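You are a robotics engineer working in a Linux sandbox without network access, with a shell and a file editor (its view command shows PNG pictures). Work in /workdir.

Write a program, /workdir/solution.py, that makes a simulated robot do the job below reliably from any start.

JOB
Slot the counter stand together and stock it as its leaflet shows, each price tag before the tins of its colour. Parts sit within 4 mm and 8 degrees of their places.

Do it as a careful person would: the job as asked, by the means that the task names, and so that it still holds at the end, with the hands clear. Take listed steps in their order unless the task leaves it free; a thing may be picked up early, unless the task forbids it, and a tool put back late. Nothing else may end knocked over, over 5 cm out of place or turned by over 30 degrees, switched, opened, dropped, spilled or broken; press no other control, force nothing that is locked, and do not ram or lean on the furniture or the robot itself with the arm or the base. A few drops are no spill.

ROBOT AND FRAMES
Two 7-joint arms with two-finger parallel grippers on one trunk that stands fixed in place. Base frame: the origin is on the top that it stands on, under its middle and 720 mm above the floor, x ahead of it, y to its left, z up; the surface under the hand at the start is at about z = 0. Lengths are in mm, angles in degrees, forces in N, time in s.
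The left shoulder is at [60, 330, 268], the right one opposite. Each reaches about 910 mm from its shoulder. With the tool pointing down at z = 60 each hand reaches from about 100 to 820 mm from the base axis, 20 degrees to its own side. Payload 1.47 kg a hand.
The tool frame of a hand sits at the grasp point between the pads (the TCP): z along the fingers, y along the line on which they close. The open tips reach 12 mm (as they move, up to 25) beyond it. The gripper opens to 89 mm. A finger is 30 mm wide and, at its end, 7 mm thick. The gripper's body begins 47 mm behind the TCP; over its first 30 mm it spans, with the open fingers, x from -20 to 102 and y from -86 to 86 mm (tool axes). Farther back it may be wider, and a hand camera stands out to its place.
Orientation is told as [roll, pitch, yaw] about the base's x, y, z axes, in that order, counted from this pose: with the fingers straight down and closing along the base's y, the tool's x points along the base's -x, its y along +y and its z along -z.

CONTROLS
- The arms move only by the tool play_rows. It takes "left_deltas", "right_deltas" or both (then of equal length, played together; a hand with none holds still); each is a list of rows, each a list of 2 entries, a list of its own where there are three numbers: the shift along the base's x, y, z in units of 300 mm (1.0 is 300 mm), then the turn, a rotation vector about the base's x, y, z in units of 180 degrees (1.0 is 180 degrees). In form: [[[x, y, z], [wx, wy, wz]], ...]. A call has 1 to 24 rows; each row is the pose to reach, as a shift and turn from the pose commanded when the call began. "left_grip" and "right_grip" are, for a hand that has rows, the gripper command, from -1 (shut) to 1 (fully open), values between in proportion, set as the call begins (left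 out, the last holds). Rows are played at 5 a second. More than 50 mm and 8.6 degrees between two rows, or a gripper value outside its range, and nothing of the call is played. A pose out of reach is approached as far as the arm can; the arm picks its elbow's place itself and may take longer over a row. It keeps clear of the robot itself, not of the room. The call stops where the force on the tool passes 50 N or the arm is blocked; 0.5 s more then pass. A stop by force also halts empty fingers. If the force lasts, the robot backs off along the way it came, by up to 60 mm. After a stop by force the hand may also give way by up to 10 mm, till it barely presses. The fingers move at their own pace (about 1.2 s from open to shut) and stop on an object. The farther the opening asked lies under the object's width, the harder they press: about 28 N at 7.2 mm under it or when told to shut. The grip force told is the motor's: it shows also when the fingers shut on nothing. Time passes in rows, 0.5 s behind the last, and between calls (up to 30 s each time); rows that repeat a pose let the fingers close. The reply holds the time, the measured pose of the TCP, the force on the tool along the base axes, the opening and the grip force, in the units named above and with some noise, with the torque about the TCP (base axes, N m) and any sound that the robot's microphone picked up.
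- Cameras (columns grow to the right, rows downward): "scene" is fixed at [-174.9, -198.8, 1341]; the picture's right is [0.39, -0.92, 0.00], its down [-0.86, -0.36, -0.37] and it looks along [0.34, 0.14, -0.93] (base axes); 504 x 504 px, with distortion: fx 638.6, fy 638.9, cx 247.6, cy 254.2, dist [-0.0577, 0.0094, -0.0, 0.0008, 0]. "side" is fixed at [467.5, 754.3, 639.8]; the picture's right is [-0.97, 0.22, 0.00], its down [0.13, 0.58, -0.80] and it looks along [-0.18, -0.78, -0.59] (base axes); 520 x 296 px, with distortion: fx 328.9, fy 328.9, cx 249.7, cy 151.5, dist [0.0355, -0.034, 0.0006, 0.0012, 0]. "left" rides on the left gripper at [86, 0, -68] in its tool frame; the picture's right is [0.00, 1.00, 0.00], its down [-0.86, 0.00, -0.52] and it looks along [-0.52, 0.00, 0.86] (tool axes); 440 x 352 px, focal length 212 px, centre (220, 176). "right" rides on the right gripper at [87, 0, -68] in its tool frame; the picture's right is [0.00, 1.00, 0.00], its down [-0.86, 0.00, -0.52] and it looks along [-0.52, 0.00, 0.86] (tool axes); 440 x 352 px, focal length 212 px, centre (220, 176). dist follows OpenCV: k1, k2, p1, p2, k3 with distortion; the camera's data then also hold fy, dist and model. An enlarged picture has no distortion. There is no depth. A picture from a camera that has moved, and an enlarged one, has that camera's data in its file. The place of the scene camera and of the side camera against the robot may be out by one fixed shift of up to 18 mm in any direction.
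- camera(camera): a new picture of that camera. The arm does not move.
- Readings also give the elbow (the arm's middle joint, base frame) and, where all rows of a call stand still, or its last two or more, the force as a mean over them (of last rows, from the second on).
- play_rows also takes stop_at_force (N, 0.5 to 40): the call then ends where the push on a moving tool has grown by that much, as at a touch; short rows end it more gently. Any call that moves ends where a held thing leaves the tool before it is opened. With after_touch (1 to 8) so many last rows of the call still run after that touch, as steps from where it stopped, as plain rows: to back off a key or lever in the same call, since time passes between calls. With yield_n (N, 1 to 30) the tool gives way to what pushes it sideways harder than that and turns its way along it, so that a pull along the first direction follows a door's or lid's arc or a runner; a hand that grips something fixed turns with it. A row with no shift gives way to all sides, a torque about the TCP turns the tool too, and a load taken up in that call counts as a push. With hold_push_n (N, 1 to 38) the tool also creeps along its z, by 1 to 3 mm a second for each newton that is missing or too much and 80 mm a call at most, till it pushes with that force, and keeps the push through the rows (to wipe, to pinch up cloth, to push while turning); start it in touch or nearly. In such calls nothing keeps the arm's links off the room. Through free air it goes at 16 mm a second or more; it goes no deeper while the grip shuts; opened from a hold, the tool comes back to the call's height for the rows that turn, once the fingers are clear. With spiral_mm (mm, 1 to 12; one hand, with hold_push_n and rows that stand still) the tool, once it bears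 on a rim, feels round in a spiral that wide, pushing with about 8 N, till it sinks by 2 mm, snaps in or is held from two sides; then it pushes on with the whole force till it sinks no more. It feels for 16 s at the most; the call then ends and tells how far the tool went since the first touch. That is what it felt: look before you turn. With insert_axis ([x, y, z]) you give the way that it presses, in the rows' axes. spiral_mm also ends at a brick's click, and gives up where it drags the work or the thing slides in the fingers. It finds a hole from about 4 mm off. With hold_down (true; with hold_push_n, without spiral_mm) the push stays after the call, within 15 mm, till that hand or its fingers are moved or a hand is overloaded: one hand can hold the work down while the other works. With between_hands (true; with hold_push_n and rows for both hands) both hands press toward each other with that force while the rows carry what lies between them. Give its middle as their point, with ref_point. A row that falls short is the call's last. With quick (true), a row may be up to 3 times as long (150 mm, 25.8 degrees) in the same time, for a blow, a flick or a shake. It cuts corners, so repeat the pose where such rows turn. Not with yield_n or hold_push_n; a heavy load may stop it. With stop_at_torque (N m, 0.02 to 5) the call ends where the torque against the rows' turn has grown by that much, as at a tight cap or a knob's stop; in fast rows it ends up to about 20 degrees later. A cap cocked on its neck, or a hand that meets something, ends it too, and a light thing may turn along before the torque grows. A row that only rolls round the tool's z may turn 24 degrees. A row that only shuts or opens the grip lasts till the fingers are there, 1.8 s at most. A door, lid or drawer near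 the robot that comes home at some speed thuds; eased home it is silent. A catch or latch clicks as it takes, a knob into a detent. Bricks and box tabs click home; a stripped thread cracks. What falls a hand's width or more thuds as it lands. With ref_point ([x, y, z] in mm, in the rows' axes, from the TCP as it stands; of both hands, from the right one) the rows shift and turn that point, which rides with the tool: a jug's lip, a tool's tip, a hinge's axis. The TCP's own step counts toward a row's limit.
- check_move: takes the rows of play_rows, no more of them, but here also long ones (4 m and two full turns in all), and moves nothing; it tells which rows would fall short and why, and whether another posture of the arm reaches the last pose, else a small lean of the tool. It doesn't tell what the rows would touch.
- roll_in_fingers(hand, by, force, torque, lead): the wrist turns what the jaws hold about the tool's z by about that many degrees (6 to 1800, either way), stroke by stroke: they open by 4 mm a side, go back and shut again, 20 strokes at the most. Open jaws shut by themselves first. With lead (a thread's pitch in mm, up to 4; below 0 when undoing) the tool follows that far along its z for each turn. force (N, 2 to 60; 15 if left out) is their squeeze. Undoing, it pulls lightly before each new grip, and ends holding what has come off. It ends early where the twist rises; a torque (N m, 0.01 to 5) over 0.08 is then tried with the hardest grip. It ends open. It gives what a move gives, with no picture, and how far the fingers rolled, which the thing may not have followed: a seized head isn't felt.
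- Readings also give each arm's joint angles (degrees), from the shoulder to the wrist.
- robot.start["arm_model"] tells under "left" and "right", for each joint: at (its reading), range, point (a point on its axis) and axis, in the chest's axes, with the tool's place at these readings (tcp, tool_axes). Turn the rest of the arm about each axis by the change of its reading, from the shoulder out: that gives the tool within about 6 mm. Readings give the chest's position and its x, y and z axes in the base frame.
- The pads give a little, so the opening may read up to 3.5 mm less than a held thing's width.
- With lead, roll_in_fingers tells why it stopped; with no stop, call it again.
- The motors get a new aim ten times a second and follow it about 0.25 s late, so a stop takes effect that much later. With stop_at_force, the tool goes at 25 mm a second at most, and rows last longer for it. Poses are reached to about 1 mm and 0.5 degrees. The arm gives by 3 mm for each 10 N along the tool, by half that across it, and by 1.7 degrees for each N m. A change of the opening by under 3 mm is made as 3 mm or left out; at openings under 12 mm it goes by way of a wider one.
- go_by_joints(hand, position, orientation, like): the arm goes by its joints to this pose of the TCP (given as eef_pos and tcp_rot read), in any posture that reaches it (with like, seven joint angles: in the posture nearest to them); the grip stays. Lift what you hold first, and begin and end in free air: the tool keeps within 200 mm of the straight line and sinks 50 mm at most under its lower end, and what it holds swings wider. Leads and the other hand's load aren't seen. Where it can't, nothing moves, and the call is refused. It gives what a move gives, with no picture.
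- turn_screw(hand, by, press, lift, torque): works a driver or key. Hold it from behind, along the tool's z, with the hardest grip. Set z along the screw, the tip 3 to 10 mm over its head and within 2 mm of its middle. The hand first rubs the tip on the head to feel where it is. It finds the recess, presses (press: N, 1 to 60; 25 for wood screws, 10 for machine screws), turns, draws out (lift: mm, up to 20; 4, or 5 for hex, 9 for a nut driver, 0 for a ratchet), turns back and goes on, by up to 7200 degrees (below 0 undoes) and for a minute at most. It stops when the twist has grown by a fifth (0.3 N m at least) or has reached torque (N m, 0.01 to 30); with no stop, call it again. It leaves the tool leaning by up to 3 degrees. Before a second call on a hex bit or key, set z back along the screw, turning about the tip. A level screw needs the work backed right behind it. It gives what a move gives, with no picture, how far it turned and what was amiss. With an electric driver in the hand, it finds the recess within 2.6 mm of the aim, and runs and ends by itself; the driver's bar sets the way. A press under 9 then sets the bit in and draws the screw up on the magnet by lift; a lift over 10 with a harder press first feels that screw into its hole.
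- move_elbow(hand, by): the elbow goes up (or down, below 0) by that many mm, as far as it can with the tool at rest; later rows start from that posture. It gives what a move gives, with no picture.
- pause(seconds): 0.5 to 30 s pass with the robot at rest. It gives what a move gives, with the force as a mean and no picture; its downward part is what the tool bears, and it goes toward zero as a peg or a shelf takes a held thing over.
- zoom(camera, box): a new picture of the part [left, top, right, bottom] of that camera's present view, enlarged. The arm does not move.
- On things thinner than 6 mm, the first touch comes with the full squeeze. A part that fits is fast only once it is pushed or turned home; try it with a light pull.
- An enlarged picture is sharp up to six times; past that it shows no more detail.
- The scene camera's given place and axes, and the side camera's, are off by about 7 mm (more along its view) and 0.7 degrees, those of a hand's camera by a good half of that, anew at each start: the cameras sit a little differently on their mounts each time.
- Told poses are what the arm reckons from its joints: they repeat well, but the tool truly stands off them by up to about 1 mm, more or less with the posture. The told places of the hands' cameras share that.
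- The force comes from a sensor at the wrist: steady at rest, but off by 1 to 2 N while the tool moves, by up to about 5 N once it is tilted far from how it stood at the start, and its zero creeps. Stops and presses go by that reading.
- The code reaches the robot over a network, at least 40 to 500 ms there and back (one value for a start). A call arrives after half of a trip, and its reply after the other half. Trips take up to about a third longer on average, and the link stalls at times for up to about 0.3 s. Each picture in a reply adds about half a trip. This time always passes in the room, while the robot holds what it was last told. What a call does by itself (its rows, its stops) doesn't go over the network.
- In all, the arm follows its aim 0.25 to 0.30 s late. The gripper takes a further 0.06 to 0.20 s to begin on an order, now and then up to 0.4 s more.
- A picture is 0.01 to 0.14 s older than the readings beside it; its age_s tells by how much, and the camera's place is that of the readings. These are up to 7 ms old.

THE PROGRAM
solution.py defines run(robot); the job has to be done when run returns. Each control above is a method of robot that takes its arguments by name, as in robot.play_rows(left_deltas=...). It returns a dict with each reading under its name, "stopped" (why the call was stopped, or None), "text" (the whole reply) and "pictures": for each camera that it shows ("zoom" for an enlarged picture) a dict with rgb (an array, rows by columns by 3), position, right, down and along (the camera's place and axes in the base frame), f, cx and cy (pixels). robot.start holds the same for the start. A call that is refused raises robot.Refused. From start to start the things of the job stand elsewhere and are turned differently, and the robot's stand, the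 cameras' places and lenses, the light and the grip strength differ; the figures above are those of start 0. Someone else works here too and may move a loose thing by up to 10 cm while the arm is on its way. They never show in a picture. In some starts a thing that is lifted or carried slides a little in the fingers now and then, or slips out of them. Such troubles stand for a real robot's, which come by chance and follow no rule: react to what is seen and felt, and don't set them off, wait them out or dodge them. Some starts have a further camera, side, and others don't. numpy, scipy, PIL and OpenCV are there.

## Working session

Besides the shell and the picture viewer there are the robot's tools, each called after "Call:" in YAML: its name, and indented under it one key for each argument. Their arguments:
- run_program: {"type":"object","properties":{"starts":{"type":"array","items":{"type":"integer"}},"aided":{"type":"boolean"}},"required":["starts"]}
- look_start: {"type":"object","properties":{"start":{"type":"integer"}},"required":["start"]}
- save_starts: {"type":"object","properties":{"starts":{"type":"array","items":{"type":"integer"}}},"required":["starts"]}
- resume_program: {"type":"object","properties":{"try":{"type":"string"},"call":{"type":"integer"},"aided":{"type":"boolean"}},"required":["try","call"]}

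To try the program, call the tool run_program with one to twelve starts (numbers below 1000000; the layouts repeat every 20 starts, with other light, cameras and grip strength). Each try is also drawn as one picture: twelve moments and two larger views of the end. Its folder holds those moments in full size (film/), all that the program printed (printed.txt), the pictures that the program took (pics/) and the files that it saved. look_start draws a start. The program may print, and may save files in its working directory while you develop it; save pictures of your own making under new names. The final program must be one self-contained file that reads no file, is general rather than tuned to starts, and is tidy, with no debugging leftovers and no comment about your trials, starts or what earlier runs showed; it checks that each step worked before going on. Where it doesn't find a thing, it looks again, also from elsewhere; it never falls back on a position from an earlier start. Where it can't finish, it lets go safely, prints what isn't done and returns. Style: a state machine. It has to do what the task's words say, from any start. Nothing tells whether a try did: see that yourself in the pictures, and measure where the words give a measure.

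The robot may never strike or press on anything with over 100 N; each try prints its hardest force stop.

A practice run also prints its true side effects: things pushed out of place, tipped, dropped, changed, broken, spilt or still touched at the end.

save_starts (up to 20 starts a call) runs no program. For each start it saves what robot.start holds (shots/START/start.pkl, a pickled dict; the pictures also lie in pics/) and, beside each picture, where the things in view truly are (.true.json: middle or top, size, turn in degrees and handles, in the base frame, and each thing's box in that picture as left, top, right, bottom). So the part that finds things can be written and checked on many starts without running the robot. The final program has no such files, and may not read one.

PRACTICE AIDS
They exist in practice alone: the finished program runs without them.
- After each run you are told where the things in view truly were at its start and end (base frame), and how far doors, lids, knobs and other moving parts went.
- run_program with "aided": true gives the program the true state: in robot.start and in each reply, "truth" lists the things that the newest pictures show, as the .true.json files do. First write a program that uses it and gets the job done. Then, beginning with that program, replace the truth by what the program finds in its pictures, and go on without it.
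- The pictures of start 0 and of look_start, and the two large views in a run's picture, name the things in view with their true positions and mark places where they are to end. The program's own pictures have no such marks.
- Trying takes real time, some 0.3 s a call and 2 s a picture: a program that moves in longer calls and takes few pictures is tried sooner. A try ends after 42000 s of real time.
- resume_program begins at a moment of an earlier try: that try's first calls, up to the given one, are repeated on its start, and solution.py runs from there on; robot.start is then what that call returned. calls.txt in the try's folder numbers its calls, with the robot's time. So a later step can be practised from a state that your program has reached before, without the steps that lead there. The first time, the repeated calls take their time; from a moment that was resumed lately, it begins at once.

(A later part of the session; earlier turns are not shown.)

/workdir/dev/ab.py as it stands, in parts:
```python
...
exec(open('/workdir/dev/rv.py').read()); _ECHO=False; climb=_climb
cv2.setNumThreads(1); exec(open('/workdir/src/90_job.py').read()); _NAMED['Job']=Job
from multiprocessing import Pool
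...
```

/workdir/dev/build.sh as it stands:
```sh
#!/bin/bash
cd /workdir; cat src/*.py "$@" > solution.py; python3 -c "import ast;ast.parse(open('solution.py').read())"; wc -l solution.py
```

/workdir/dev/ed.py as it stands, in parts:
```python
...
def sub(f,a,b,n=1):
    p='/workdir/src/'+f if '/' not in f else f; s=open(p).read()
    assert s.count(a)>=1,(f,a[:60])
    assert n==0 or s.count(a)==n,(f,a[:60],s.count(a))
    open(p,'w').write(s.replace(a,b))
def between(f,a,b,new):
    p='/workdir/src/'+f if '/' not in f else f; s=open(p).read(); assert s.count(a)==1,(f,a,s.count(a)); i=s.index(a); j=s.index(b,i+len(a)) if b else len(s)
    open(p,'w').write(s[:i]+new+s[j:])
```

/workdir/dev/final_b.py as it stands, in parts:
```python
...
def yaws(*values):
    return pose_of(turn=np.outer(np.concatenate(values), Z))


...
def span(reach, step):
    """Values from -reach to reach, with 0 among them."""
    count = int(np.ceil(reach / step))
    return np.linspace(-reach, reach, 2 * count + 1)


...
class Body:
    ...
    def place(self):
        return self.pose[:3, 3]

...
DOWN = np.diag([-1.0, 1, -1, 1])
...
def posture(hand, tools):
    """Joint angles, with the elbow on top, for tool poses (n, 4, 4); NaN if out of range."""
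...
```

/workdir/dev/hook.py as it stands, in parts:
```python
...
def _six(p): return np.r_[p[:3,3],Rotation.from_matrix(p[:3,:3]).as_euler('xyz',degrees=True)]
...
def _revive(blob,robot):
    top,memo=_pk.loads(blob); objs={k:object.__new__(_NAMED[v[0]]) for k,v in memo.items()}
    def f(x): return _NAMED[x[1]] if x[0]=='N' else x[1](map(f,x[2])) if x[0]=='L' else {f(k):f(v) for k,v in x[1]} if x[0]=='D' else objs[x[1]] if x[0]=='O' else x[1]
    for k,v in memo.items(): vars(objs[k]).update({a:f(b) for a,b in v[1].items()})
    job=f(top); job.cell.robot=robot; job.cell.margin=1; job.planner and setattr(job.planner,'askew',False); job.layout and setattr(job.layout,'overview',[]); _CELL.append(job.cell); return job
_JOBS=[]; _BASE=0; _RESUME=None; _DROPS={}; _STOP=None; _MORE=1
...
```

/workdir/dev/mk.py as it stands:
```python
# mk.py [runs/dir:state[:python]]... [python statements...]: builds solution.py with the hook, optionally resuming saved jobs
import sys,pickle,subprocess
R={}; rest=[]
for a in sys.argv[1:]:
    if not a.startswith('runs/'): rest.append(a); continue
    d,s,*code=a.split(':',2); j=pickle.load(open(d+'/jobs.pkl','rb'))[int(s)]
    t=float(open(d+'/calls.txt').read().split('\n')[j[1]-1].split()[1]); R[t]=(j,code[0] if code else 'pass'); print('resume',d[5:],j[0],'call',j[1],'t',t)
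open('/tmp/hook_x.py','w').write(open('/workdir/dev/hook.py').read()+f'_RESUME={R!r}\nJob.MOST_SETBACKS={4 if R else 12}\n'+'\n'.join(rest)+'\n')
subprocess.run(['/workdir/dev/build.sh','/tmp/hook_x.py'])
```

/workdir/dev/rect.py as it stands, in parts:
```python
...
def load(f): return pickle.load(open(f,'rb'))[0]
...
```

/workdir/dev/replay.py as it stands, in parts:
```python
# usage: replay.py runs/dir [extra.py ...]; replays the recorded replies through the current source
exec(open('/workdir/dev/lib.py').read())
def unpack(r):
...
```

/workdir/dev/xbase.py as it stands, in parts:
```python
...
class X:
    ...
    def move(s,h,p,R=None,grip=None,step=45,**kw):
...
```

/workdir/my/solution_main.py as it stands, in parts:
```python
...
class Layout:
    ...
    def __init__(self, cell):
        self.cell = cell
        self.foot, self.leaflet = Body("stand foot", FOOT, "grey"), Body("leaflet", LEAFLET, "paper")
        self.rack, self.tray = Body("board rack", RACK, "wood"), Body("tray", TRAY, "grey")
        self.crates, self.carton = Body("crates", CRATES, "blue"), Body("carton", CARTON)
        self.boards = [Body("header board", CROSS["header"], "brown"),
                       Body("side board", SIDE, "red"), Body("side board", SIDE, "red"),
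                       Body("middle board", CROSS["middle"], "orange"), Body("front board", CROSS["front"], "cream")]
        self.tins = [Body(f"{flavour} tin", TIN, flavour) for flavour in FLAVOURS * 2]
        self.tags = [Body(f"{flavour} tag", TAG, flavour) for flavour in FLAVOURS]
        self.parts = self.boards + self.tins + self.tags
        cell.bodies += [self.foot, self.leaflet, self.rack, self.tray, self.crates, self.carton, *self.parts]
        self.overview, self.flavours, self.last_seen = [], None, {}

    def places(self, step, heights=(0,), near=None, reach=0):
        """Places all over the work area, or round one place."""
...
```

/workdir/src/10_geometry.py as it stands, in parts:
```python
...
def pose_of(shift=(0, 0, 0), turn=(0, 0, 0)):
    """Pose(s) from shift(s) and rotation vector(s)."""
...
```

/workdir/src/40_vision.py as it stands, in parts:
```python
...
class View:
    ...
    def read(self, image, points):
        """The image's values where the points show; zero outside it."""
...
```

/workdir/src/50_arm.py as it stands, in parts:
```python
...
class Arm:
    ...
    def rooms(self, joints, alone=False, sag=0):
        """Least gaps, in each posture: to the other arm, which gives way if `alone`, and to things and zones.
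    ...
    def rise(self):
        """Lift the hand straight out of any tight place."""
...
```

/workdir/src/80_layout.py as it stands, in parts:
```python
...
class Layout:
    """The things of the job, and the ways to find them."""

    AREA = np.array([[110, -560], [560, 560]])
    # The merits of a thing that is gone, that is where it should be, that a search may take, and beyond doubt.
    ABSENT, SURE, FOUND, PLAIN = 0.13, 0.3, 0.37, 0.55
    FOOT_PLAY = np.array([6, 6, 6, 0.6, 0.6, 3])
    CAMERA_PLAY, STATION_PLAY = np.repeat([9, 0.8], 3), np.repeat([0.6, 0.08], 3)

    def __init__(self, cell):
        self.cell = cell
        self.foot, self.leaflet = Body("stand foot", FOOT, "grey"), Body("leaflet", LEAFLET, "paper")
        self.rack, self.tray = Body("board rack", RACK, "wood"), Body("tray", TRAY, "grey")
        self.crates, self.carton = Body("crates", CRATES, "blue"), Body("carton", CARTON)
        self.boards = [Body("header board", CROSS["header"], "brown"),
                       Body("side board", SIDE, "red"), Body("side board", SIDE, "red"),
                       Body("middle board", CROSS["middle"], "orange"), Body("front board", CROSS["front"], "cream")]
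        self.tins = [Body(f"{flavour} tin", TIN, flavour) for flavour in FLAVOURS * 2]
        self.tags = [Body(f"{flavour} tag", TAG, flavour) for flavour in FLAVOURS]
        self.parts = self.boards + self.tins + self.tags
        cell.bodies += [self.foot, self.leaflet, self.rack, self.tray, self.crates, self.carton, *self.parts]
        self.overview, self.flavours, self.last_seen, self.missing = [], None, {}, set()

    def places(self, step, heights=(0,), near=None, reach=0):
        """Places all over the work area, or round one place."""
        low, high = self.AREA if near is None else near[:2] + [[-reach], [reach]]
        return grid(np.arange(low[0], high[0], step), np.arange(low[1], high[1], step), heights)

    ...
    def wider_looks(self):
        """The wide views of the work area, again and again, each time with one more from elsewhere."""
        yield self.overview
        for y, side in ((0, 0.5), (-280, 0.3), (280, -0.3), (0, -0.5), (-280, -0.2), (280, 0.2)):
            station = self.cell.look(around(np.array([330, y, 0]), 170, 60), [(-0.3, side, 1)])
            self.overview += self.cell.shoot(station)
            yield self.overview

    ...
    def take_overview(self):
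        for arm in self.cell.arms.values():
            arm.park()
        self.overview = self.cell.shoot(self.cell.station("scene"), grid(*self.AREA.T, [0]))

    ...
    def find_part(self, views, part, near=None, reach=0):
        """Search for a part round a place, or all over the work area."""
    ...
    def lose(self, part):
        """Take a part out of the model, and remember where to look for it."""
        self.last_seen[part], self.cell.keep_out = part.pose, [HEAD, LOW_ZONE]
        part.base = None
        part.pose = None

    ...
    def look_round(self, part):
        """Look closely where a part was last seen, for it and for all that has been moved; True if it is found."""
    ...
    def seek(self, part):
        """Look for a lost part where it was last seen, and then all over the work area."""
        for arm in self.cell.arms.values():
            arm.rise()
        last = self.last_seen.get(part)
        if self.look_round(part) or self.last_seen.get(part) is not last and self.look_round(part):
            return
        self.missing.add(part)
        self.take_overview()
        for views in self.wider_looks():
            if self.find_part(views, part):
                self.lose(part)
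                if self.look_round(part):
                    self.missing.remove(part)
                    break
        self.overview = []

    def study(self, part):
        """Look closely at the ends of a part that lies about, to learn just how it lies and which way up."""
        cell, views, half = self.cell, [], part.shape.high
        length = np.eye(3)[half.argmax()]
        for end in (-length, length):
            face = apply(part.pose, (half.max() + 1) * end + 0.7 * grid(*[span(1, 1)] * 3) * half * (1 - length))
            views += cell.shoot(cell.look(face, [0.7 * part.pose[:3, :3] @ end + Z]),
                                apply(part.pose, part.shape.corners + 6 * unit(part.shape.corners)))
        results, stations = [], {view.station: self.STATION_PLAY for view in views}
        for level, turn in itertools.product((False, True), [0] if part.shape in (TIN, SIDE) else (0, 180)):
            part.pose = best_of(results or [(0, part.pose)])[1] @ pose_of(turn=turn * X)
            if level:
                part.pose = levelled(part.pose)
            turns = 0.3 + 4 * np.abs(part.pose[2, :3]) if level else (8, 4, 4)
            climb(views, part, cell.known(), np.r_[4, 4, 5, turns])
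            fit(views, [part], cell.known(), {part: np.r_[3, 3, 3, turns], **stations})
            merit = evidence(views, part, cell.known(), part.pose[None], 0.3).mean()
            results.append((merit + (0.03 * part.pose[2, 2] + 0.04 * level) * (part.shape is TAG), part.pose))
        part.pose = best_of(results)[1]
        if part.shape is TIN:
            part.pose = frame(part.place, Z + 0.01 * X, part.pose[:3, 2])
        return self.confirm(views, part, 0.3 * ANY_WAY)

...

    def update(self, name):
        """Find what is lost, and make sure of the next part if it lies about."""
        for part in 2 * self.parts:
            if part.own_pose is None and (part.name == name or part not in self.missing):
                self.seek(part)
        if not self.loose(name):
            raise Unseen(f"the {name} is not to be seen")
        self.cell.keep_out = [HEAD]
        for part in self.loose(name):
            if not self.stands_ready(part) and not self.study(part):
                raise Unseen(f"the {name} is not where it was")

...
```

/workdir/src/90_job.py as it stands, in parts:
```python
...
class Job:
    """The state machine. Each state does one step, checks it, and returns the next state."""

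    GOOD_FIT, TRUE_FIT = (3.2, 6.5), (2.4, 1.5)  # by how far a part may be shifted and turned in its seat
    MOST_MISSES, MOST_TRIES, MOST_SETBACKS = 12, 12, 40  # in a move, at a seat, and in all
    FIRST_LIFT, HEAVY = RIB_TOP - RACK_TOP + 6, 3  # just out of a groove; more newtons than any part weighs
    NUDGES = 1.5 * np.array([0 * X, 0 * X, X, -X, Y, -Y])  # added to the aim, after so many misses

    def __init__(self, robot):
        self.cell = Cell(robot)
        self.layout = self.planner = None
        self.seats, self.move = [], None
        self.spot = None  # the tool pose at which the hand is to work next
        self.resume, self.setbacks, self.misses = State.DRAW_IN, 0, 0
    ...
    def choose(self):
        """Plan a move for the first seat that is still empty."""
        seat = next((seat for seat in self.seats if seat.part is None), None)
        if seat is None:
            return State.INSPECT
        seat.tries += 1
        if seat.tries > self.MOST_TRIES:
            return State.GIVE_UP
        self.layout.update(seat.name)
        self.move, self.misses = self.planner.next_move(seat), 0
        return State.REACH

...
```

View /tmp/v.png

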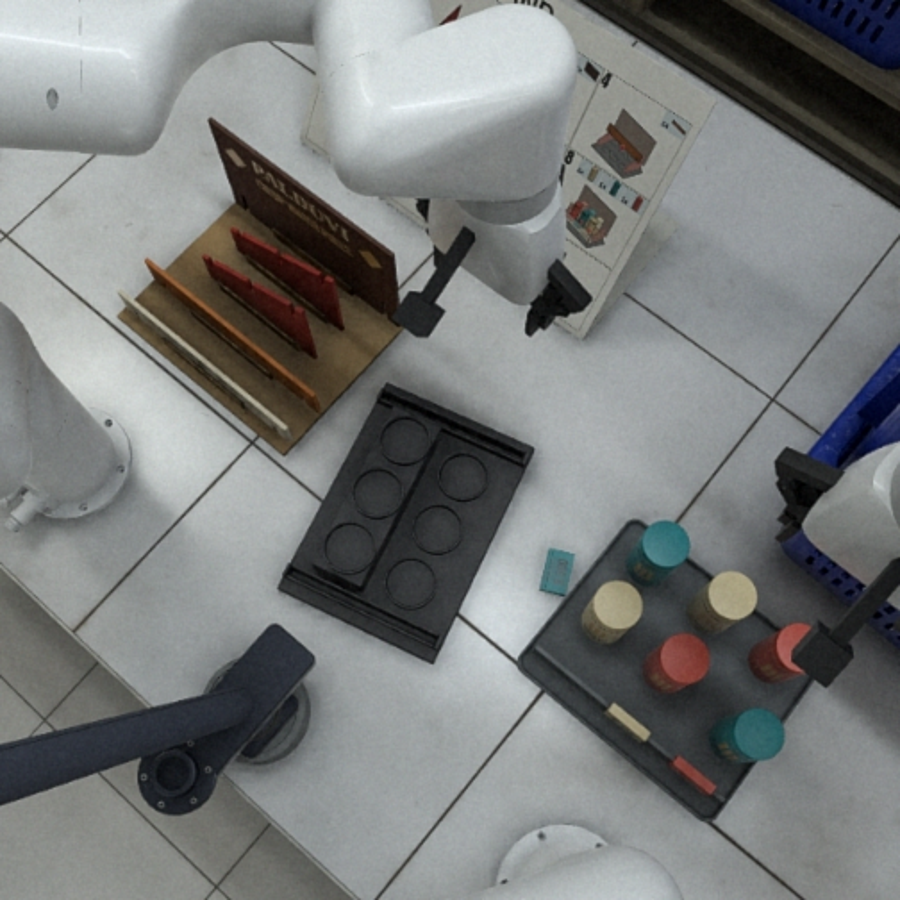

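```bash
cd /workdir && cat > /tmp/e3.py <<'EOF'
exec(open('/workdir/dev/ed.py').read())
sub('80_layout.py','''        self.overview, self.flavours, self.last_seen, self.missing = [], None, {}, set()
''','''        self.overview, self.flavours, self.last_seen = [], None, {}
        self.missing = Counter()  # how often each part has been sought in vain
''')
sub('80_layout.py','''        """Places all over the work area, or round one place."""
        low, high = self.AREA if near is None else near[:2] + [[-reach], [reach]]
''','''        """Places within `reach` of one place, or else of the work area."""
        low, high = (self.AREA if near is None else near[:2]) + [[-reach], [reach]]
''')
sub('80_layout.py','''    AREA = np.array([[110, -560], [560, 560]])
''','''    AREA, VERGE = np.array([[110, -560], [560, 560]]), 170  # where the work lies, and the table's width round that
''')
between('80_layout.py','''        """Look for a lost part where it was last seen, and then all over the work area."""''','''    def study(self''','''        """Look for a lost part where it was last seen, and then all over the table."""
        for arm in self.cell.arms.values():
            arm.rise()
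        last = self.last_seen.get(part)
        if not (self.look_round(part) or self.last_seen.get(part) is not last and self.look_round(part)):
            self.missing[part] += 1
            self.take_overview()
            for views in self.wider_looks():
                if self.find_part(views, part, reach=self.VERGE):
                    self.lose(part)
                    if self.look_round(part):
                        break
            self.overview = []
        if part.pose is not None:
            del self.missing[part]

''')
sub('80_layout.py','''    def update(self, name):
''','''    def vain_searches(self, name):
        return min(self.missing[part] for part in self.parts if part.name == name and part.base is None)

    def update(self, name):
''')
sub('90_job.py','''    MOST_MISSES, MOST_TRIES, MOST_SETBACKS = 12, 12, 40  # in a move, at a seat, and in all
''','''    MOST_MISSES, MOST_TRIES, MOST_SEARCHES, MOST_SETBACKS = 12, 12, 4, 40  # in a move, at a seat, for a part, in all
''')
sub('90_job.py','''        if seat.tries > self.MOST_TRIES:
''','''        if seat.tries > self.MOST_TRIES or self.layout.vain_searches(seat.name) >= self.MOST_SEARCHES:
''')
EOF
python3 /tmp/e3.py; sed -n 1,40p src/10_geometry.py; grep -n "def search" -A48 src/40_vision.py; grep -n "def take_overview" -A14 src/80_layout.py; grep -n "^== .* carry .* tin" runs/057_start204/log.txt runs/056_start203/log.txt
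```

```text
"""Slot the counter stand together and stock it as its leaflet shows.

The program keeps a 3-D model of the table top, which it fits to the edges and
colours in its pictures, and plans every grip and arm move against that model.
A state machine (class Job, at the end) takes the parts in the leaflet's order.
Lengths are in mm, angles in degrees, forces in N; poses are 4 x 4 matrices.
"""
import itertools
from contextlib import suppress
from dataclasses import dataclass, replace
from enum import Enum
from functools import cached_property, lru_cache

import cv2
import numpy as np
from scipy.optimize import least_squares
from scipy.sparse.csgraph import dijkstra
from scipy.spatial import ConvexHull
from scipy.spatial.transform import Rotation

# ---------------------------------------------------------------- geometry

X, Y, Z = np.eye(3)
CHANCE = np.random.default_rng(0)


def pose_of(shift=(0, 0, 0), turn=(0, 0, 0)):
    """Pose(s) from shift(s) and rotation vector(s)."""
    shift, turn = np.broadcast_arrays(np.asarray(shift, float), np.asarray(turn, float))
    pose = np.zeros(shift.shape[:-1] + (4, 4))
    axes = Rotation.from_rotvec(turn.reshape(-1, 3).copy(), degrees=True).as_matrix()
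    pose[..., :3, :3] = axes.reshape(shift.shape[:-1] + (3, 3))
    pose[..., :3, 3] = shift
    pose[..., 3, 3] = 1
    return pose


def yaws(*values):
    return pose_of(turn=np.outer(np.concatenate(values), Z))

307:def search(views, body, bodies, places, turns, play, tries=4, sunk=5):
308-    """Put the body where it best suits the views, from among the places and turns; returns its merit.
309-
310-    It may seem to be `sunk` so far into the table or into other things.
311-    """
312-    shape, chance, others = body.shape, np.random.default_rng(0), [other for other in bodies if other is not body]
313-    marks, some = shape.skin[thinned(len(shape.skin), 40)], thinned(len(shape.dots), 90)
314-    masks = [open_pixels(view, body, bodies, places[:, 2].mean() + 2) for view in views]
315-    maps = [np.dstack([mask * view.likeness(body.colour), mask]) for view, mask in zip(views, masks)]
316-
317-    def coloured(points):
318-        hits, counts = sum(view.read(image, points).mean(-2) for view, image in zip(views, maps)).T
319-        return hits / (counts + 0.5)
320-
321-    def buried(poses):
322-        points = apply(poses, marks)
323-        return (np.min([points[..., 2], *(other.distance(points, 0) for other in others)], 0) < -sunk).mean(-1)
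324-
325-    def rated(poses):
326-        dots, ends = apply(poses, shape.dots[some]), apply(poses, shape.dots[some] + shape.ways[some])
327-        hits = counts = 0
328-        for view, mask in zip(views, masks):
329-            edges = view.edge_map(body.colour, 0.35 * max(play[:3]) / view.pixel_size(dots[0, 0])) * mask[..., None]
330-            hits -= (view.read(edges, dots) * doubled(unit(view.pixels(ends) - view.pixels(dots)))).sum(-1).mean(-1)
331-            counts += view.read(mask, dots).mean(-1)
332-        return coloured(apply(poses, marks)) + 1.5 * hits / (counts + 0.5) - 3 * buried(poses)
333-
334-    cloud = chance.permutation(apply(turns, marks).reshape(-1, 3))[:32]
335-    places = places[np.argsort(-coloured(places[:, None] + 0.8 * cloud))[:max(16000 // len(turns), 100)]]
336-    poses = paired(pose_of(places), turns)
337-    poses = poses[np.argsort(-coloured(apply(poses, marks)))[:5000]]
338-    scores, results = rated(poses), []
339-    for turn, count in enumerate((300, 200, 150, 100, 60, 40, 30, 20) if turns is ANY_TURN else ()):
340-        steps = chance.normal(size=(count, 3000 // count, 6)) * play * 0.85**turn
341-        steps[:, 0] = 0
342-        poses = poses[np.argsort(-scores)[:count], None] @ pose_of(steps[..., :3], steps[..., 3:])
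343-        scores = rated(poses.reshape(-1, 4, 4)).reshape(count, -1)
344-        poses, scores = poses[range(count), scores.argmax(-1)], scores.max(-1)
345-    spots, sidesteps = apply(poses, marks), pose_of(play[:3] * grid(span(4, 0.4), span(3, 0.4), [0]))
346-    for last in [False] * tries + [True]:
347-        body.pose = best_of(results)[1] if last else poses[scores.argmax()]
348-        if last:
349-            scan(views, body, [*others, body], body.pose @ sidesteps, 0.3 * play[1])
350-        scores[norm(spots - spots[scores.argmax()]).mean(-1) < 2 * max(play[:3])] = -1
351-        merit = climb(views, body, [*others, body], play) - 2 * buried(body.pose)
352-        taken = any(other.colour == body.colour and other.distance(body.place[None])[0] < 3 for other in others)
353-        results.append((0 if taken else merit, body.pose))
354-    merit, body.pose = best_of(results)
355-    return merit
109:    def take_overview(self):
110-        for arm in self.cell.arms.values():
111-            arm.park()
112-        self.overview = self.cell.shoot(self.cell.station("scene"), grid(*self.AREA.T, [0]))
113-
114-    def sight_foot(self, station):
115-        """Close views of the foot, where its corners show in the first, and how much better it fits turned about."""
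116-        foot, start, results = self.foot, self.foot.pose, []
117-        wide = self.cell.shoot(station, around(foot.place, 260, 40), 3)
118-        station.camera.balance(wide[0])
119-        for turn in (0, 180):
120-            merit = search(wide, foot, self.cell.known(), self.places(7, near=start[:3, 3], reach=100),
121-                           yaws(heading(start) + turn + span(6, 6)), self.FOOT_PLAY, sunk=40)
122-            results.append((merit, foot.pose @ pose_of(turn=turn * Z)))
123-        merit, foot.pose = best_of(results)
runs/057_start204/log.txt:636:== 91 carry t 969.90 strawberry tin
runs/057_start204/log.txt:715:== 107 carry t 1085.80 strawberry tin
runs/057_start204/log.txt:757:== 116 carry t 1153.50 pandan tin
runs/057_start204/log.txt:824:== 125 carry t 1271.50 vanilla tin
runs/057_start204/log.txt:874:== 134 carry t 1350.90 strawberry tin
runs/057_start204/log.txt:920:== 143 carry t 1427.00 pandan tin
runs/057_start204/log.txt:968:== 152 carry t 1504.60 vanilla tin
runs/056_start203/log.txt:727:== 107 carry t 1073.30 strawberry tin
runs/056_start203/log.txt:774:== 116 carry t 1148.90 pandan tin
runs/056_start203/log.txt:833:== 125 carry t 1252.80 vanilla tin
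runs/056_start203/log.txt:910:== 134 carry t 1368.20 strawberry tin
runs/056_start203/log.txt:961:== 143 carry t 1441.90 pandan tin
runs/056_start203/log.txt:1011:== 152 carry t 1525.80 vanilla tin
```

```bash
cd /workdir && cat > /tmp/e4.py <<'EOF'
exec(open('/workdir/dev/ed.py').read())
sub('10_geometry.py','''import itertools
''','''import itertools
from collections import Counter
''')
sub('80_layout.py','''        return min(self.missing[part] for part in self.parts if part.name == name and part.base is None)
''','''        return min((self.missing[part] for part in self.parts if part.name == name and part.base is None), default=0)
''')
sub('/workdir/dev/hook.py',"job.layout and setattr(job.layout,'overview',[]);","job.layout and setattr(job.layout,'overview',[]); job.layout and setattr(job.layout,'missing',Counter(job.layout.missing));")
EOF
python3 /tmp/e4.py; cat >> dev/hook.py <<'EOF'
def _mislead(place):
    """once: the next lost part counts as last seen there"""
    f=Layout.lose
    def g(s,part): Layout.lose=f; part.pose=pose_of(place); f(s,part)
    Layout.lose=g
EOF
python3 dev/mk.py "runs/057_start204:152:_DROPS=[(40,-140,60,0,0,55,0)];_mislead((380,-330,150))" "runs/056_start203:152:_DROPS=[(640,-60,60,0,0,-55,0)];_mislead((280,-300,150))"; cat dev/s4.sh
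```

```text
2917 solution.py
resume 057_start204 carry call 762 t 1504.6
resume 056_start203 carry call 801 t 1525.8
#!/bin/bash
# s4.sh [n]: only the moves with something amiss
cd /workdir; D=$(ls -d runs/*|tail -${1:-3}); dev/join.sh $D >/dev/null 2>&1
python3 dev/sm.py $D | sed 's/\[[^]]*\]//g; s/ s[01]\.[0-9]//g' | grep -E '^--|!|NOT|EASE|HAND|[ch]\.[0-3]| s[2-9]' | cut -c1-220 | paste -sd'|' | sed 's/|--/\n--/g' | tr -s ' '; date; df -h /workdir | tail -1
```

Call:
resume_program:
  try: "057_start204"
  call: 762

```text
start 204: the program ran to its end; ended at 1505 s after 0 calls; force stops 0; side effects: stand vanilla is still touched; picture: runs/070_start204/film.png
truly, at the start (base frame, mm): stand foot middle [244.0, 16.0, 27.0], turned 15.0 degrees; sloping side board middle [315.0, 290.0, 65.0], turned -90.0 degrees; sloping side board middle [359.0, 290.0, 65.0], turned -90.0 degrees; low front board middle [227.0, 290.0, 28.0], turned -90.0 degrees; middle board middle [271.0, 290.0, 32.0], turned -90.0 degrees; header board middle [403.0, 290.0, 86.0], turned -90.0 degrees; strawberry price tag middle [220.0, -356.0, 26.0], turned -90.0 degrees; strawberry wafer tin middle [287.0, -280.0, 52.0], turned -90.0 degrees; strawberry wafer tin middle [362.0, -356.0, 52.0], turned -90.0 degrees; pandan price tag middle [297.0, -137.0, 5.0], turned -154.0 degrees; pandan wafer tin middle [275.0, -370.0, 52.0], turned -101.0 degrees; pandan wafer tin middle [362.0, -204.0, 52.0], turned -90.0 degrees; vanilla price tag middle [220.0, -280.0, 26.0], turned -90.0 degrees; vanilla wafer tin middle [287.0, -204.0, 52.0], turned -90.0 degrees; vanilla wafer tin middle [362.0, -280.0, 52.0], turned -90.0 degrees; strawberry wafer multipack middle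 [501.0, -406.0, 257.0], turned 87.0 degrees
truly, at the end (base frame, mm): stand foot middle [245.0, 14.0, 27.0], turned 14.0 degrees; sloping side board middle [143.0, -11.0, 69.0], turned 104.0 degrees; sloping side board middle [347.0, 39.0, 69.0], turned 104.0 degrees; low front board middle [261.0, -50.0, 48.0], turned 14.0 degrees; middle board middle [245.0, 14.0, 74.0], turned 14.0 degrees; header board middle [229.0, 78.0, 138.0], turned 14.0 degrees; strawberry price tag middle [201.0, -65.0, 60.0], turned 14.0 degrees; strawberry wafer tin middle [178.0, 30.0, 93.0], turned 13.0 degrees; strawberry wafer tin middle [193.0, -33.0, 60.0], turned 50.0 degrees; pandan price tag middle [260.0, -50.0, 60.0], turned -166.0 degrees; pandan wafer tin middle [254.0, -18.0, 60.0], turned -16.0 degrees; pandan wafer tin middle [238.0, 45.0, 93.0], turned 14.0 degrees; vanilla price tag middle [321.0, -35.0, 60.0], turned 14.0 degrees; vanilla wafer tin middle [297.0, 60.0, 93.0], turned 50.0 degrees; vanilla wafer tin middle [362.0, -279.0, 106.0], turned -90.0 degrees; tin tray middle [295.0, -280.0, 17.0], turned -90.0 degrees
truly, parts that move: cardboard liner flap turns from 0 (shut) to 93 (open) degrees: 93 at the start, 93 to 93 on the way, 93 at the end
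Traceback (most recent call last):
  File "solution.py", line 2892, in run
    job.setbacks=0; job.run(State(j[0]))
                    ~~~~~~~^^^^^^^^^^^^^
  File "solution.py", line 2364, in run
    state = getattr(self, state.value)()
  File "solution.py", line 2869, in _carry2
    arm.travel(J[arm.rooms(J,True).min(0)>15][0]); note('DROP',m.part.name,_six(m.part.pose)); arm.set_gap(m.width+20); arm.set_gap(0); raise Setback('dropped')
               ~~~~~~~~~~~~~~~~~~~~~~~~~~~~~~^^^
IndexError: index 0 is out of bounds for axis 0 with size 0
```

Call:
resume_program:
  try: "056_start203"
  call: 801

```text
start 203: the program ran to its end; ended at 1526 s after 0 calls; force stops 0; side effects: stand vanilla is still touched; picture: runs/071_start203/film.png
truly, at the start (base frame, mm): stand foot middle [295.0, -32.0, 27.0], turned 13.0 degrees; sloping side board middle [315.0, 240.0, 65.0], turned -90.0 degrees; sloping side board middle [359.0, 240.0, 65.0], turned -90.0 degrees; low front board middle [227.0, 240.0, 28.0], turned -90.0 degrees; middle board middle [271.0, 240.0, 32.0], turned -90.0 degrees; header board middle [403.0, 240.0, 86.0], turned -90.0 degrees; strawberry price tag middle [220.0, -406.0, 26.0], turned -90.0 degrees; strawberry wafer tin middle [287.0, -330.0, 52.0], turned -90.0 degrees; strawberry wafer tin middle [362.0, -406.0, 52.0], turned -90.0 degrees; pandan price tag middle [220.0, -254.0, 26.0], turned -90.0 degrees; pandan wafer tin middle [287.0, -406.0, 52.0], turned -90.0 degrees; pandan wafer tin middle [362.0, -254.0, 52.0], turned -90.0 degrees; vanilla price tag middle [295.0, -188.0, 5.0], turned -178.0 degrees; vanilla wafer tin middle [287.0, -254.0, 52.0], turned -90.0 degrees; vanilla wafer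 tin middle [362.0, -330.0, 52.0], turned -90.0 degrees; left full carton flap middle [234.0, -755.0, 402.0], turned to 243.0 degrees (shut 0.0, open 190.0)
truly, at the end (base frame, mm): stand foot middle [295.0, -32.0, 27.0], turned 13.0 degrees; sloping side board middle [194.0, -55.0, 69.0], turned 103.0 degrees; sloping side board middle [399.0, -8.0, 69.0], turned 103.0 degrees; low front board middle [311.0, -96.0, 48.0], turned 13.0 degrees; middle board middle [296.0, -32.0, 74.0], turned 13.0 degrees; header board middle [282.0, 33.0, 138.0], turned 13.0 degrees; strawberry price tag middle [250.0, -110.0, 60.0], turned 13.0 degrees; strawberry wafer tin middle [229.0, -14.0, 93.0], turned 12.0 degrees; strawberry wafer tin middle [243.0, -77.0, 60.0], turned -5.0 degrees; pandan price tag middle [311.0, -96.0, 60.0], turned -167.0 degrees; pandan wafer tin middle [304.0, -64.0, 60.0], turned -5.0 degrees; pandan wafer tin middle [289.0, -1.0, 93.0], turned 13.0 degrees; vanilla price tag middle [371.0, -82.0, 60.0], turned -167.0 degrees; vanilla wafer tin middle [349.0, 14.0, 93.0], turned 13.0 degrees; vanilla wafer tin middle [362.0, -330.0, 107.0], turned -90.0 degrees; tin tray middle [295.0, -330.0, 17.0], turned -90.0 degrees
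truly, parts that move: left full carton flap turns from 0 (shut) to 190 (open) degrees: 243 at the start, 243 to 243 on the way, 243 at the end; cardboard liner flap turns from 0 (shut) to 93 (open) degrees: 93 at the start, 93 to 93 on the way, 93 at the end
Traceback (most recent call last):
  File "solution.py", line 2892, in run
    job.setbacks=0; job.run(State(j[0]))
                    ~~~~~~~^^^^^^^^^^^^^
  File "solution.py", line 2364, in run
    state = getattr(self, state.value)()
  File "solution.py", line 2869, in _carry2
    arm.travel(J[arm.rooms(J,True).min(0)>15][0]); note('DROP',m.part.name,_six(m.part.pose)); arm.set_gap(m.width+20); arm.set_gap(0); raise Setback('dropped')
               ~~~~~~~~~~~~~~~~~~~~~~~~~~~~~~^^^
IndexError: index 0 is out of bounds for axis 0 with size 0
```

```bash
cd /workdir && cat > /tmp/d.py <<'EOF'
exec(open('/workdir/dev/lib.py').read()); exec(open('/workdir/dev/hook.py').read())
for d,s,spots in (('057_start204',152,[(40,-140),(60,-130),(80,-140),(30,-540),(60,-560)]),('056_start203',152,[(640,-60),(620,-30),(600,-100),(660,0),(600,0)])):
    job=_revive(pickle.load(open(f'/workdir/runs/{d}/jobs.pkl','rb'))[s][2],None); arm=job.move.arm
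    print(d,arm.hand,_six(job.layout.crates.pose).round(),_six(job.layout.leaflet.pose).round())
    for xy in spots:
        out=[]
        for z,lean in ((70,55),(70,-55),(85,45),(85,-45),(100,0)):
            tools=pose_of((*xy,z))@yaws(span(180,10))@pose_of(turn=(0,lean,0))@DOWN; J=posture(arm.hand,tools); J=J[~np.isnan(J[:,0])]
            out.append((z,lean,len(J),int(arm.rooms(J,True).min(0).max()) if len(J) else None))
        print(xy,out)
EOF
python3 /tmp/d.py
```

```text
057_start204 left [ 418. -248.    0.    0.    0.  -90.] [521. 211.   0.   0.   0. -89.]
(40, -140) [(70, 55, 22, 23), (70, -55, 29, -12), (85, 45, 24, 25), (85, -45, 31, -2), (100, 0, 33, 10)]
(60, -130) [(70, 55, 23, 22), (70, -55, 30, -12), (85, 45, 23, 25), (85, -45, 30, -2), (100, 0, 33, 10)]
(80, -140) [(70, 55, 22, 23), (70, -55, 29, -12), (85, 45, 24, 25), (85, -45, 31, -2), (100, 0, 33, 10)]
(30, -540) [(70, 55, 1, -82), (70, -55, 1, -82), (85, 45, 1, -82), (85, -45, 0, None), (100, 0, 0, None)]
(60, -560) [(70, 55, 0, None), (70, -55, 0, None), (85, 45, 0, None), (85, -45, 0, None), (100, 0, 0, None)]
056_start203 left [ 422. -292.    0.    0.    0.  -90.] [488. 171.   0.   0.   0. -89.]
(640, -60) [(70, 55, 13, -16), (70, -55, 12, -26), (85, 45, 14, -16), (85, -45, 13, -13), (100, 0, 33, -26)]
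(620, -30) [(70, 55, 14, -44), (70, -55, 13, -42), (85, 45, 16, -43), (85, -45, 15, -42), (100, 0, 33, -30)]
(600, -100) [(70, 55, 14, 9), (70, -55, 13, -26), (85, 45, 15, 10), (85, -45, 14, -11), (100, 0, 33, 8)]
(660, 0) [(70, 55, 14, -47), (70, -55, 13, -47), (85, 45, 15, -47), (85, -45, 14, -47), (100, 0, 33, -36)]
(600, 0) [(70, 55, 14, -63), (70, -55, 14, -64), (85, 45, 18, -54), (85, -45, 17, -59), (100, 0, 33, -57)]
```

```bash
cd /workdir && sed -i 's/arm.travel(J\[arm.rooms(J,True).min(0)>15\]\[0\])/arm.travel(J[np.minimum(arm.rooms(J,True).min(0),15).argmax()])/' dev/hook.py && grep -c "min(0),15).argmax" dev/hook.py && python3 dev/mk.py "runs/057_start204:152:_DROPS=[(55,-140,85,0,0,45,0)];_mislead((380,-330,150))" "runs/056_start203:152:_DROPS=[(600,-110,95,0,0,0,0)];_mislead((250,-330,150))"
```

```text
1
2917 solution.py
resume 057_start204 carry call 762 t 1504.6
resume 056_start203 carry call 801 t 1525.8
```

Call:
resume_program:
  try: "057_start204"
  call: 762

```text
start 204: the program ran to its end; ended at 1891 s after 214 calls; force stops 0; side effects: none; picture: runs/072_start204/film.png
truly, at the start (base frame, mm): stand foot middle [244.0, 16.0, 27.0], turned 15.0 degrees; sloping side board middle [315.0, 290.0, 65.0], turned -90.0 degrees; sloping side board middle [359.0, 290.0, 65.0], turned -90.0 degrees; low front board middle [227.0, 290.0, 28.0], turned -90.0 degrees; middle board middle [271.0, 290.0, 32.0], turned -90.0 degrees; header board middle [403.0, 290.0, 86.0], turned -90.0 degrees; strawberry price tag middle [220.0, -356.0, 26.0], turned -90.0 degrees; strawberry wafer tin middle [287.0, -280.0, 52.0], turned -90.0 degrees; strawberry wafer tin middle [362.0, -356.0, 52.0], turned -90.0 degrees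; pandan price tag middle [297.0, -137.0, 5.0], turned -154.0 degrees; pandan wafer tin middle [275.0, -370.0, 52.0], turned -101.0 degrees; pandan wafer tin middle [362.0, -204.0, 52.0], turned -90.0 degrees; vanilla price tag middle [220.0, -280.0, 26.0], turned -90.0 degrees; vanilla wafer tin middle [287.0, -204.0, 52.0], turned -90.0 degrees; vanilla wafer tin middle [362.0, -280.0, 52.0], turned -90.0 degrees; strawberry wafer multipack middle [501.0, -406.0, 257.0], turned 87.0 degrees
truly, at the end (base frame, mm): stand foot middle [245.0, 14.0, 27.0], turned 14.0 degrees; sloping side board middle [143.0, -11.0, 69.0], turned 104.0 degrees; sloping side board middle [347.0, 39.0, 69.0], turned 104.0 degrees; low front board middle [261.0, -50.0, 48.0], turned 14.0 degrees; middle board middle [245.0, 14.0, 74.0], turned 14.0 degrees; header board middle [229.0, 78.0, 138.0], turned 14.0 degrees; strawberry price tag middle [201.0, -65.0, 60.0], turned 14.0 degrees; strawberry wafer tin middle [178.0, 30.0, 93.0], turned 13.0 degrees; strawberry wafer tin middle [193.0, -33.0, 60.0], turned 50.0 degrees; pandan price tag middle [260.0, -50.0, 60.0], turned -166.0 degrees; pandan wafer tin middle [254.0, -18.0, 60.0], turned -16.0 degrees; pandan wafer tin middle [238.0, 45.0, 93.0], turned 14.0 degrees; vanilla price tag middle [321.0, -35.0, 60.0], turned 14.0 degrees; vanilla wafer tin middle [297.0, 60.0, 93.0], turned 50.0 degrees; vanilla wafer tin middle [313.0, -3.0, 60.0], turned 50.0 degrees; tin tray middle [295.0, -280.0, 17.0], turned -90.0 degrees
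truly, parts that move: cardboard liner flap turns from 0 (shut) to 93 (open) degrees: 93 at the start, 93 to 93 on the way, 93 at the end
Setback: dropped.
Setback: the vanilla tin slipped out of the fingers.
```

```bash
cd /workdir; grep -v "^#" runs/072_start204/log.txt | cut -c1-170 | head -70; grep -c OFF runs/072_start204/log.txt
```

```text
DROP vanilla tin [  20.5 -139.5   67.   -62.9    0.1  -90. ]
== 0 recover t 1520.40 vanilla tin
!! SETBACK the vanilla tin slipped out of the fingers
== 1 recover t 1520.40 vanilla tin
== 2 inspect t 1524.40 
  gauge side board 0.74 6
sits side board True [-0.2 -0.6  0.3  0.4  0.   0. ]
  gauge side board 0.70 6
sits side board True [-0.4 -0.2  0.2  0.4 -0.1 -0. ]
  gauge header board 0.64 6
sits header board True [ 1.3 -0.5  0.7  0.1  0.1 -0.1]
  gauge middle board 0.64 6
sits middle board True [ 0.6 -0.2  0.1  0.1  0.1 -0.1]
  gauge front board 0.70 6
sits front board True [ 0.2 -0.   1.  -0.1  0.1  0. ]
  gauge strawberry tag 0.71 6
sits strawberry tag True [0.2 0.1 1.  0.1 0.  0.1]
  gauge pandan tag 0.69 6
sits pandan tag True [-0.1  0.1  0.9  0.2  0.4  0.1]
  gauge vanilla tag 0.64 6
sits vanilla tag True [-0.   0.   0.8 -0.   0.1  0. ]
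  gauge strawberry tin 0.75 6
sits strawberry tin True [ 1.2 -1.2  0.3  0.1  0.1  0.1]
  gauge pandan tin 0.63 6
sits pandan tin True [ 1.2 -0.9  0.4  0.1  0.2  0. ]
  gauge vanilla tin 0.68 6
sits vanilla tin True [ 0.4 -1.5  0.3  0.1 -0.1 36.3]
  gauge strawberry tin 0.71 6
sits strawberry tin True [ 0.3 -0.2  0.6  0.2  0.1 35.8]
  gauge pandan tin 0.62 6
sits pandan tin True [  0.9  -0.2   0.5   0.1   0.1 -18.1]
== 3 choose t 1570.30 
  follow tray 0.55 [-0.8  0.8  0.  -0.   0.   0. ] [ 94  55 106]
search tray 8 merit 0.55 [ 295.  -279.     0.     0.     0.   -90.1] [ 95.1  56.  105.8] cpu 3.93
search vanilla tin 8 merit 0.04 [ 379.3 -332.9  146.8   -1.9   -1.5   -1. ] [ 25.2   3.4 217.4] cpu 1.78
search vanilla tin 8 merit 0.08 [ 170.8 -178.3   47.8    0.1   -0.1  -90. ] [38.6  5.2 57.6] cpu 2.42
search vanilla tin 8 merit 0.09 [ 345.4 -450.6   22.7   90.5    0.    -3.2] [ 44.4   4.6 186.1] cpu 2.46
search vanilla tin 8 merit 0.09 [ 231.9 -449.3   21.1  -95.4   45.3  174.6] [ 34.    6.2 149.3] cpu 6.78
search vanilla tin 8 merit 0.09 [ 272.7 -461.7  118.2  -94.6  -14.4  179.7] [ 38.5   5.6 126.4] cpu 6.71
search vanilla tin 4 merit 0.02 [ 374.  -330.4  146.7    0.6   -1.     1.3] [ 18.9   2.7 205.6] cpu 1.30
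search vanilla tin 4 merit 0.39 [   6.7 -139.1   49.7   -0.4   -1.1  -90. ] [54.9 93.1 56.9] cpu 1.60
search vanilla tin 4 merit 0.41 [   4.3 -136.4   23.6   90.9   -0.    86.7] [76.7 78.7 71.5] cpu 1.61
search vanilla tin 4 merit 0.39 [  10.4 -135.3   44.4  -10.6    4.2  -49.3] [54.3 84.1 80.6] cpu 4.62
search vanilla tin 4 merit 0.36 [  10.8 -135.1   45.5   -5.4    6.6  108.1] [52.1 84.1 66.7] cpu 4.52
search vanilla tin 8 merit 0.57 [  12.6 -138.7   19.5   89.5    0.4   86.7] [ 89.5  89.1 132.6] cpu 2.04
search vanilla tin 8 merit 0.28 [  45.1 -139.8   51.4   -0.5   -0.2  -90. ] [ 31.7  77.6 151.4] cpu 2.61
search vanilla tin 8 merit 0.55 [  13.8 -137.9   22.4   89.4    0.    86.6] [ 84.7  87.6 131.9] cpu 2.84
search vanilla tin 8 merit 0.51 [  14.3 -137.3   24.4 -146.3   79.5   33.3] [ 81.1  84.4 139.6] cpu 7.11
search vanilla tin 8 merit 0.48 [  15.4 -136.6   26.6  102.4  -44.6  -99.2] [ 80.3  77.3 141. ] cpu 7.25
  study vanilla tin 0.58 [ 0.5 -0.8 -1.7  0.8  0.1  0.4] [ 84  86 205]
  study vanilla tin 0.58 [-0.  -0.4 -0.4  0.2  0.  -0.2] [ 84  86 205]
  confirm vanilla tin 0.59 [-0.1 -0.1 -0.2 -0.2 -0.1 -0.1] [ 85  87 205]
MOVE vanilla tin left cost 110 [  11.4 -138.1   18.7   90.1    0.1   86.8] -> vanilla tin grip [  0.   13.4  47.7  -0.  -54.  -90. ]
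== 4 reach t 1780.20 vanilla tin
  confirm vanilla tin 0.59 [ 0.9  1.5  3.6 -0.   0.   0. ] [87 88 83]
== 5 grasp t 1815.90 vanilla tin
== 6 carry t 1826.20 vanilla tin
== 7 aim t 1839.40 vanilla tin
  gauge vanilla tin 0.64 2
hold err [ 0.   1.7 -0.3 -0.3  0.   0. ]
== 8 lower t 1870.30 vanilla tin
== 9 press t 1876.10 vanilla tin
depth 0.16
== 10 release t 1877.90 vanilla tin
== 11 check t 1881.00 vanilla tin
  gauge vanilla tin 0.66 2
sits vanilla tin True [   0.4   -0.2    0.4   -0.    -0.  -144.1]
rss 555 cpu 131
6
```

```bash
cd /workdir && python3 dev/mk.py && df -h /workdir | tail -1
```

```text
2917 solution.py
/dev/vda        252G  8.0G   74G  10% /
```

Call:
run_program:
  starts: [505,507,511]

```text
start 505: the program ran to its end; ended at 1864 s after 1045 calls; force stops 0; side effects: none; picture: runs/073_start505/film.png
truly, at the start (base frame, mm): stand foot middle [271.0, -100.0, 27.0], turned 150.0 degrees; sloping side board middle [315.0, 201.0, 65.0], turned -86.0 degrees; sloping side board middle [359.0, 204.0, 65.0], turned -86.0 degrees; low front board middle [228.0, 196.0, 28.0], turned -86.0 degrees; middle board middle [272.0, 199.0, 32.0], turned -86.0 degrees; header board middle [403.0, 207.0, 86.0], turned -86.0 degrees; strawberry price tag middle [207.0, -452.0, 26.0], turned -92.0 degrees; strawberry wafer tin middle [277.0, -379.0, 52.0], turned -92.0 degrees; strawberry wafer tin middle [349.0, -458.0, 52.0], turned -92.0 degrees; pandan price tag middle [213.0, -300.0, 26.0], turned -92.0 degrees; pandan wafer tin middle [274.0, -455.0, 52.0], turned -92.0 degrees; pandan wafer tin middle [355.0, -306.0, 52.0], turned -92.0 degrees; vanilla price tag middle [233.0, -392.0, 18.0], turned 100.0 degrees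; vanilla wafer tin middle [291.0, -285.0, 52.0], turned 93.0 degrees; vanilla wafer tin middle [352.0, -382.0, 52.0], turned -92.0 degrees; strawberry wafer multipack middle [501.0, -506.0, 257.0], turned 87.0 degrees
truly, at the end (base frame, mm): stand foot middle [271.0, -100.0, 27.0], turned 150.0 degrees; sloping side board middle [361.0, -152.0, 69.0], turned -120.0 degrees; sloping side board middle [179.0, -47.0, 69.0], turned -120.0 degrees; low front board middle [303.0, -42.0, 48.0], turned 150.0 degrees; middle board middle [270.0, -100.0, 74.0], turned 150.0 degrees; header board middle [237.0, -157.0, 138.0], turned 150.0 degrees; strawberry price tag middle [357.0, -73.0, 60.0], turned 150.0 degrees; strawberry wafer tin middle [308.0, -159.0, 93.0], turned 149.0 degrees; strawberry wafer tin middle [340.0, -101.0, 60.0], turned 143.0 degrees; pandan price tag middle [304.0, -43.0, 60.0], turned 150.0 degrees; pandan wafer tin middle [288.0, -71.0, 60.0], turned 148.0 degrees; pandan wafer tin middle [255.0, -129.0, 93.0], turned 147.0 degrees; vanilla price tag middle [250.0, -12.0, 60.0], turned 150.0 degrees; vanilla wafer tin middle [201.0, -98.0, 93.0], turned -23.0 degrees; vanilla wafer tin middle [233.0, -40.0, 60.0], turned 125.0 degrees; left full carton flap middle [234.0, -805.0, 402.0], turned to 243.0 degrees (shut 0.0, open 190.0)
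truly, parts that move: left full carton flap turns from 0 (shut) to 190 (open) degrees: 243 at the start, 243 to 243 on the way, 243 at the end; cardboard liner flap turns from 0 (shut) to 93 (open) degrees: 93 at the start, 93 to 93 on the way, 93 at the end
Setback: go_by_joints was refused: it found no way there; nothing moved.
The stand is built and stocked.

start 507: the program ran to its end; ended at 1940 s after 1142 calls; force stops 0; side effects: none; picture: runs/073_start507/film.png
truly, at the start (base frame, mm): stand foot middle [350.0, -34.0, 27.0], turned -91.0 degrees; sloping side board middle [315.0, 240.0, 65.0], turned -90.0 degrees; sloping side board middle [359.0, 240.0, 65.0], turned -90.0 degrees; low front board middle [227.0, 240.0, 28.0], turned -90.0 degrees; middle board middle [271.0, 240.0, 32.0], turned -90.0 degrees; header board middle [403.0, 240.0, 86.0], turned -90.0 degrees; strawberry price tag middle [202.0, -382.0, 26.0], turned -94.0 degrees; strawberry wafer tin middle [274.0, -311.0, 52.0], turned -94.0 degrees; strawberry wafer tin middle [343.0, -392.0, 52.0], turned -94.0 degrees; pandan price tag middle [212.0, -230.0, 26.0], turned -94.0 degrees; pandan wafer tin middle [269.0, -386.0, 52.0], turned -94.0 degrees; pandan wafer tin middle [354.0, -240.0, 52.0], turned -94.0 degrees; vanilla price tag middle [227.0, -358.0, 18.0], turned 88.0 degrees; vanilla wafer tin middle [279.0, -235.0, 52.0], turned -94.0 degrees; vanilla wafer tin middle [349.0, -316.0, 52.0], turned -94.0 degrees; left full carton flap middle [234.0, -755.0, 402.0], turned to 243.0 degrees (shut 0.0, open 190.0)
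truly, at the end (base frame, mm): stand foot middle [350.0, -34.0, 27.0], turned -91.0 degrees; sloping side board middle [351.0, 70.0, 69.0], turned -1.0 degrees; sloping side board middle [349.0, -140.0, 69.0], turned -1.0 degrees; low front board middle [284.0, -33.0, 48.0], turned -91.0 degrees; middle board middle [350.0, -35.0, 74.0], turned -91.0 degrees; header board middle [416.0, -36.0, 138.0], turned -91.0 degrees; strawberry price tag middle [285.0, 29.0, 60.0], turned 89.0 degrees; strawberry wafer tin middle [383.0, 26.0, 93.0], turned -94.0 degrees; strawberry wafer tin middle [318.0, 29.0, 60.0], turned -112.0 degrees; pandan price tag middle [284.0, -32.0, 60.0], turned -91.0 degrees; pandan wafer tin middle [317.0, -33.0, 60.0], turned -96.0 degrees; pandan wafer tin middle [382.0, -35.0, 93.0], turned -95.0 degrees; vanilla price tag middle [283.0, -95.0, 60.0], turned -91.0 degrees; vanilla wafer tin middle [382.0, -98.0, 93.0], turned -95.0 degrees; vanilla wafer tin middle [316.0, -95.0, 60.0], turned -100.0 degrees; left full carton flap middle [234.0, -755.0, 402.0], turned to 243.0 degrees (shut 0.0, open 190.0)
truly, parts that move: left full carton flap turns from 0 (shut) to 190 (open) degrees: 243 at the start, 243 to 243 on the way, 243 at the end; cardboard liner flap turns from 0 (shut) to 93 (open) degrees: 93 at the start, 93 to 93 on the way, 93 at the end
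Setback: the vanilla tin did not go home.
The stand is built and stocked.

start 511: the program ran to its end; ended at 1949 s after 1140 calls; force stops 0; side effects: none; picture: runs/073_start511/film.png
truly, at the start (base frame, mm): stand foot middle [322.0, 2.0, 27.0], turned 92.0 degrees; sloping side board middle [267.0, 329.0, 65.0], turned -93.0 degrees; sloping side board middle [310.0, 326.0, 65.0], turned -93.0 degrees; low front board middle [179.0, 334.0, 28.0], turned -93.0 degrees; middle board middle [223.0, 331.0, 32.0], turned -93.0 degrees; header board middle [354.0, 324.0, 86.0], turned -93.0 degrees; strawberry price tag middle [165.0, -358.0, 26.0], turned -89.0 degrees; strawberry wafer tin middle [230.0, -281.0, 52.0], turned -89.0 degrees; strawberry wafer tin middle [307.0, -355.0, 52.0], turned -89.0 degrees; pandan price tag middle [146.0, -138.0, 10.0], turned -128.0 degrees; pandan wafer tin middle [232.0, -357.0, 52.0], turned -89.0 degrees; pandan wafer tin middle [303.0, -203.0, 52.0], turned -89.0 degrees; vanilla price tag middle [163.0, -282.0, 26.0], turned -89.0 degrees; vanilla wafer tin middle [228.0, -205.0, 52.0], turned -89.0 degrees; vanilla wafer tin middle [305.0, -279.0, 52.0], turned -89.0 degrees; pandan wafer multipack middle [439.0, -618.0, 169.0], turned 86.0 degrees
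truly, at the end (base frame, mm): stand foot middle [322.0, 2.0, 27.0], turned 92.0 degrees; sloping side board middle [327.0, -102.0, 69.0], turned -178.0 degrees; sloping side board middle [318.0, 107.0, 69.0], turned -178.0 degrees; low front board middle [388.0, 5.0, 48.0], turned -88.0 degrees; middle board middle [322.0, 2.0, 75.0], turned 93.0 degrees; header board middle [256.0, 0.0, 138.0], turned 92.0 degrees; strawberry price tag middle [391.0, -57.0, 60.0], turned 92.0 degrees; strawberry wafer tin middle [358.0, -59.0, 60.0], turned 57.0 degrees; strawberry wafer tin middle [292.0, -61.0, 93.0], turned 93.0 degrees; pandan price tag middle [388.0, 4.0, 60.0], turned -88.0 degrees; pandan wafer tin middle [355.0, 3.0, 60.0], turned -159.0 degrees; pandan wafer tin middle [290.0, 1.0, 93.0], turned 93.0 degrees; vanilla price tag middle [386.0, 67.0, 60.0], turned -88.0 degrees; vanilla wafer tin middle [287.0, 63.0, 93.0], turned 74.0 degrees; vanilla wafer tin middle [353.0, 65.0, 60.0], turned 93.0 degrees; left full carton flap middle [184.0, -705.0, 402.0], turned to 243.0 degrees (shut 0.0, open 190.0)
truly, parts that move: cardboard liner flap turns from 0 (shut) to 93 (open) degrees: 93 at the start, 93 to 93 on the way, 93 at the end; left full carton flap turns from 0 (shut) to 190 (open) degrees: 243 at the start, 243 to 243 on the way, 243 at the end
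Setback: a pose is out of the left arm's reach.
Setback: a pose is out of the left arm's reach.
Setback: the right arm did not keep to its way.
The stand is built and stocked.
```

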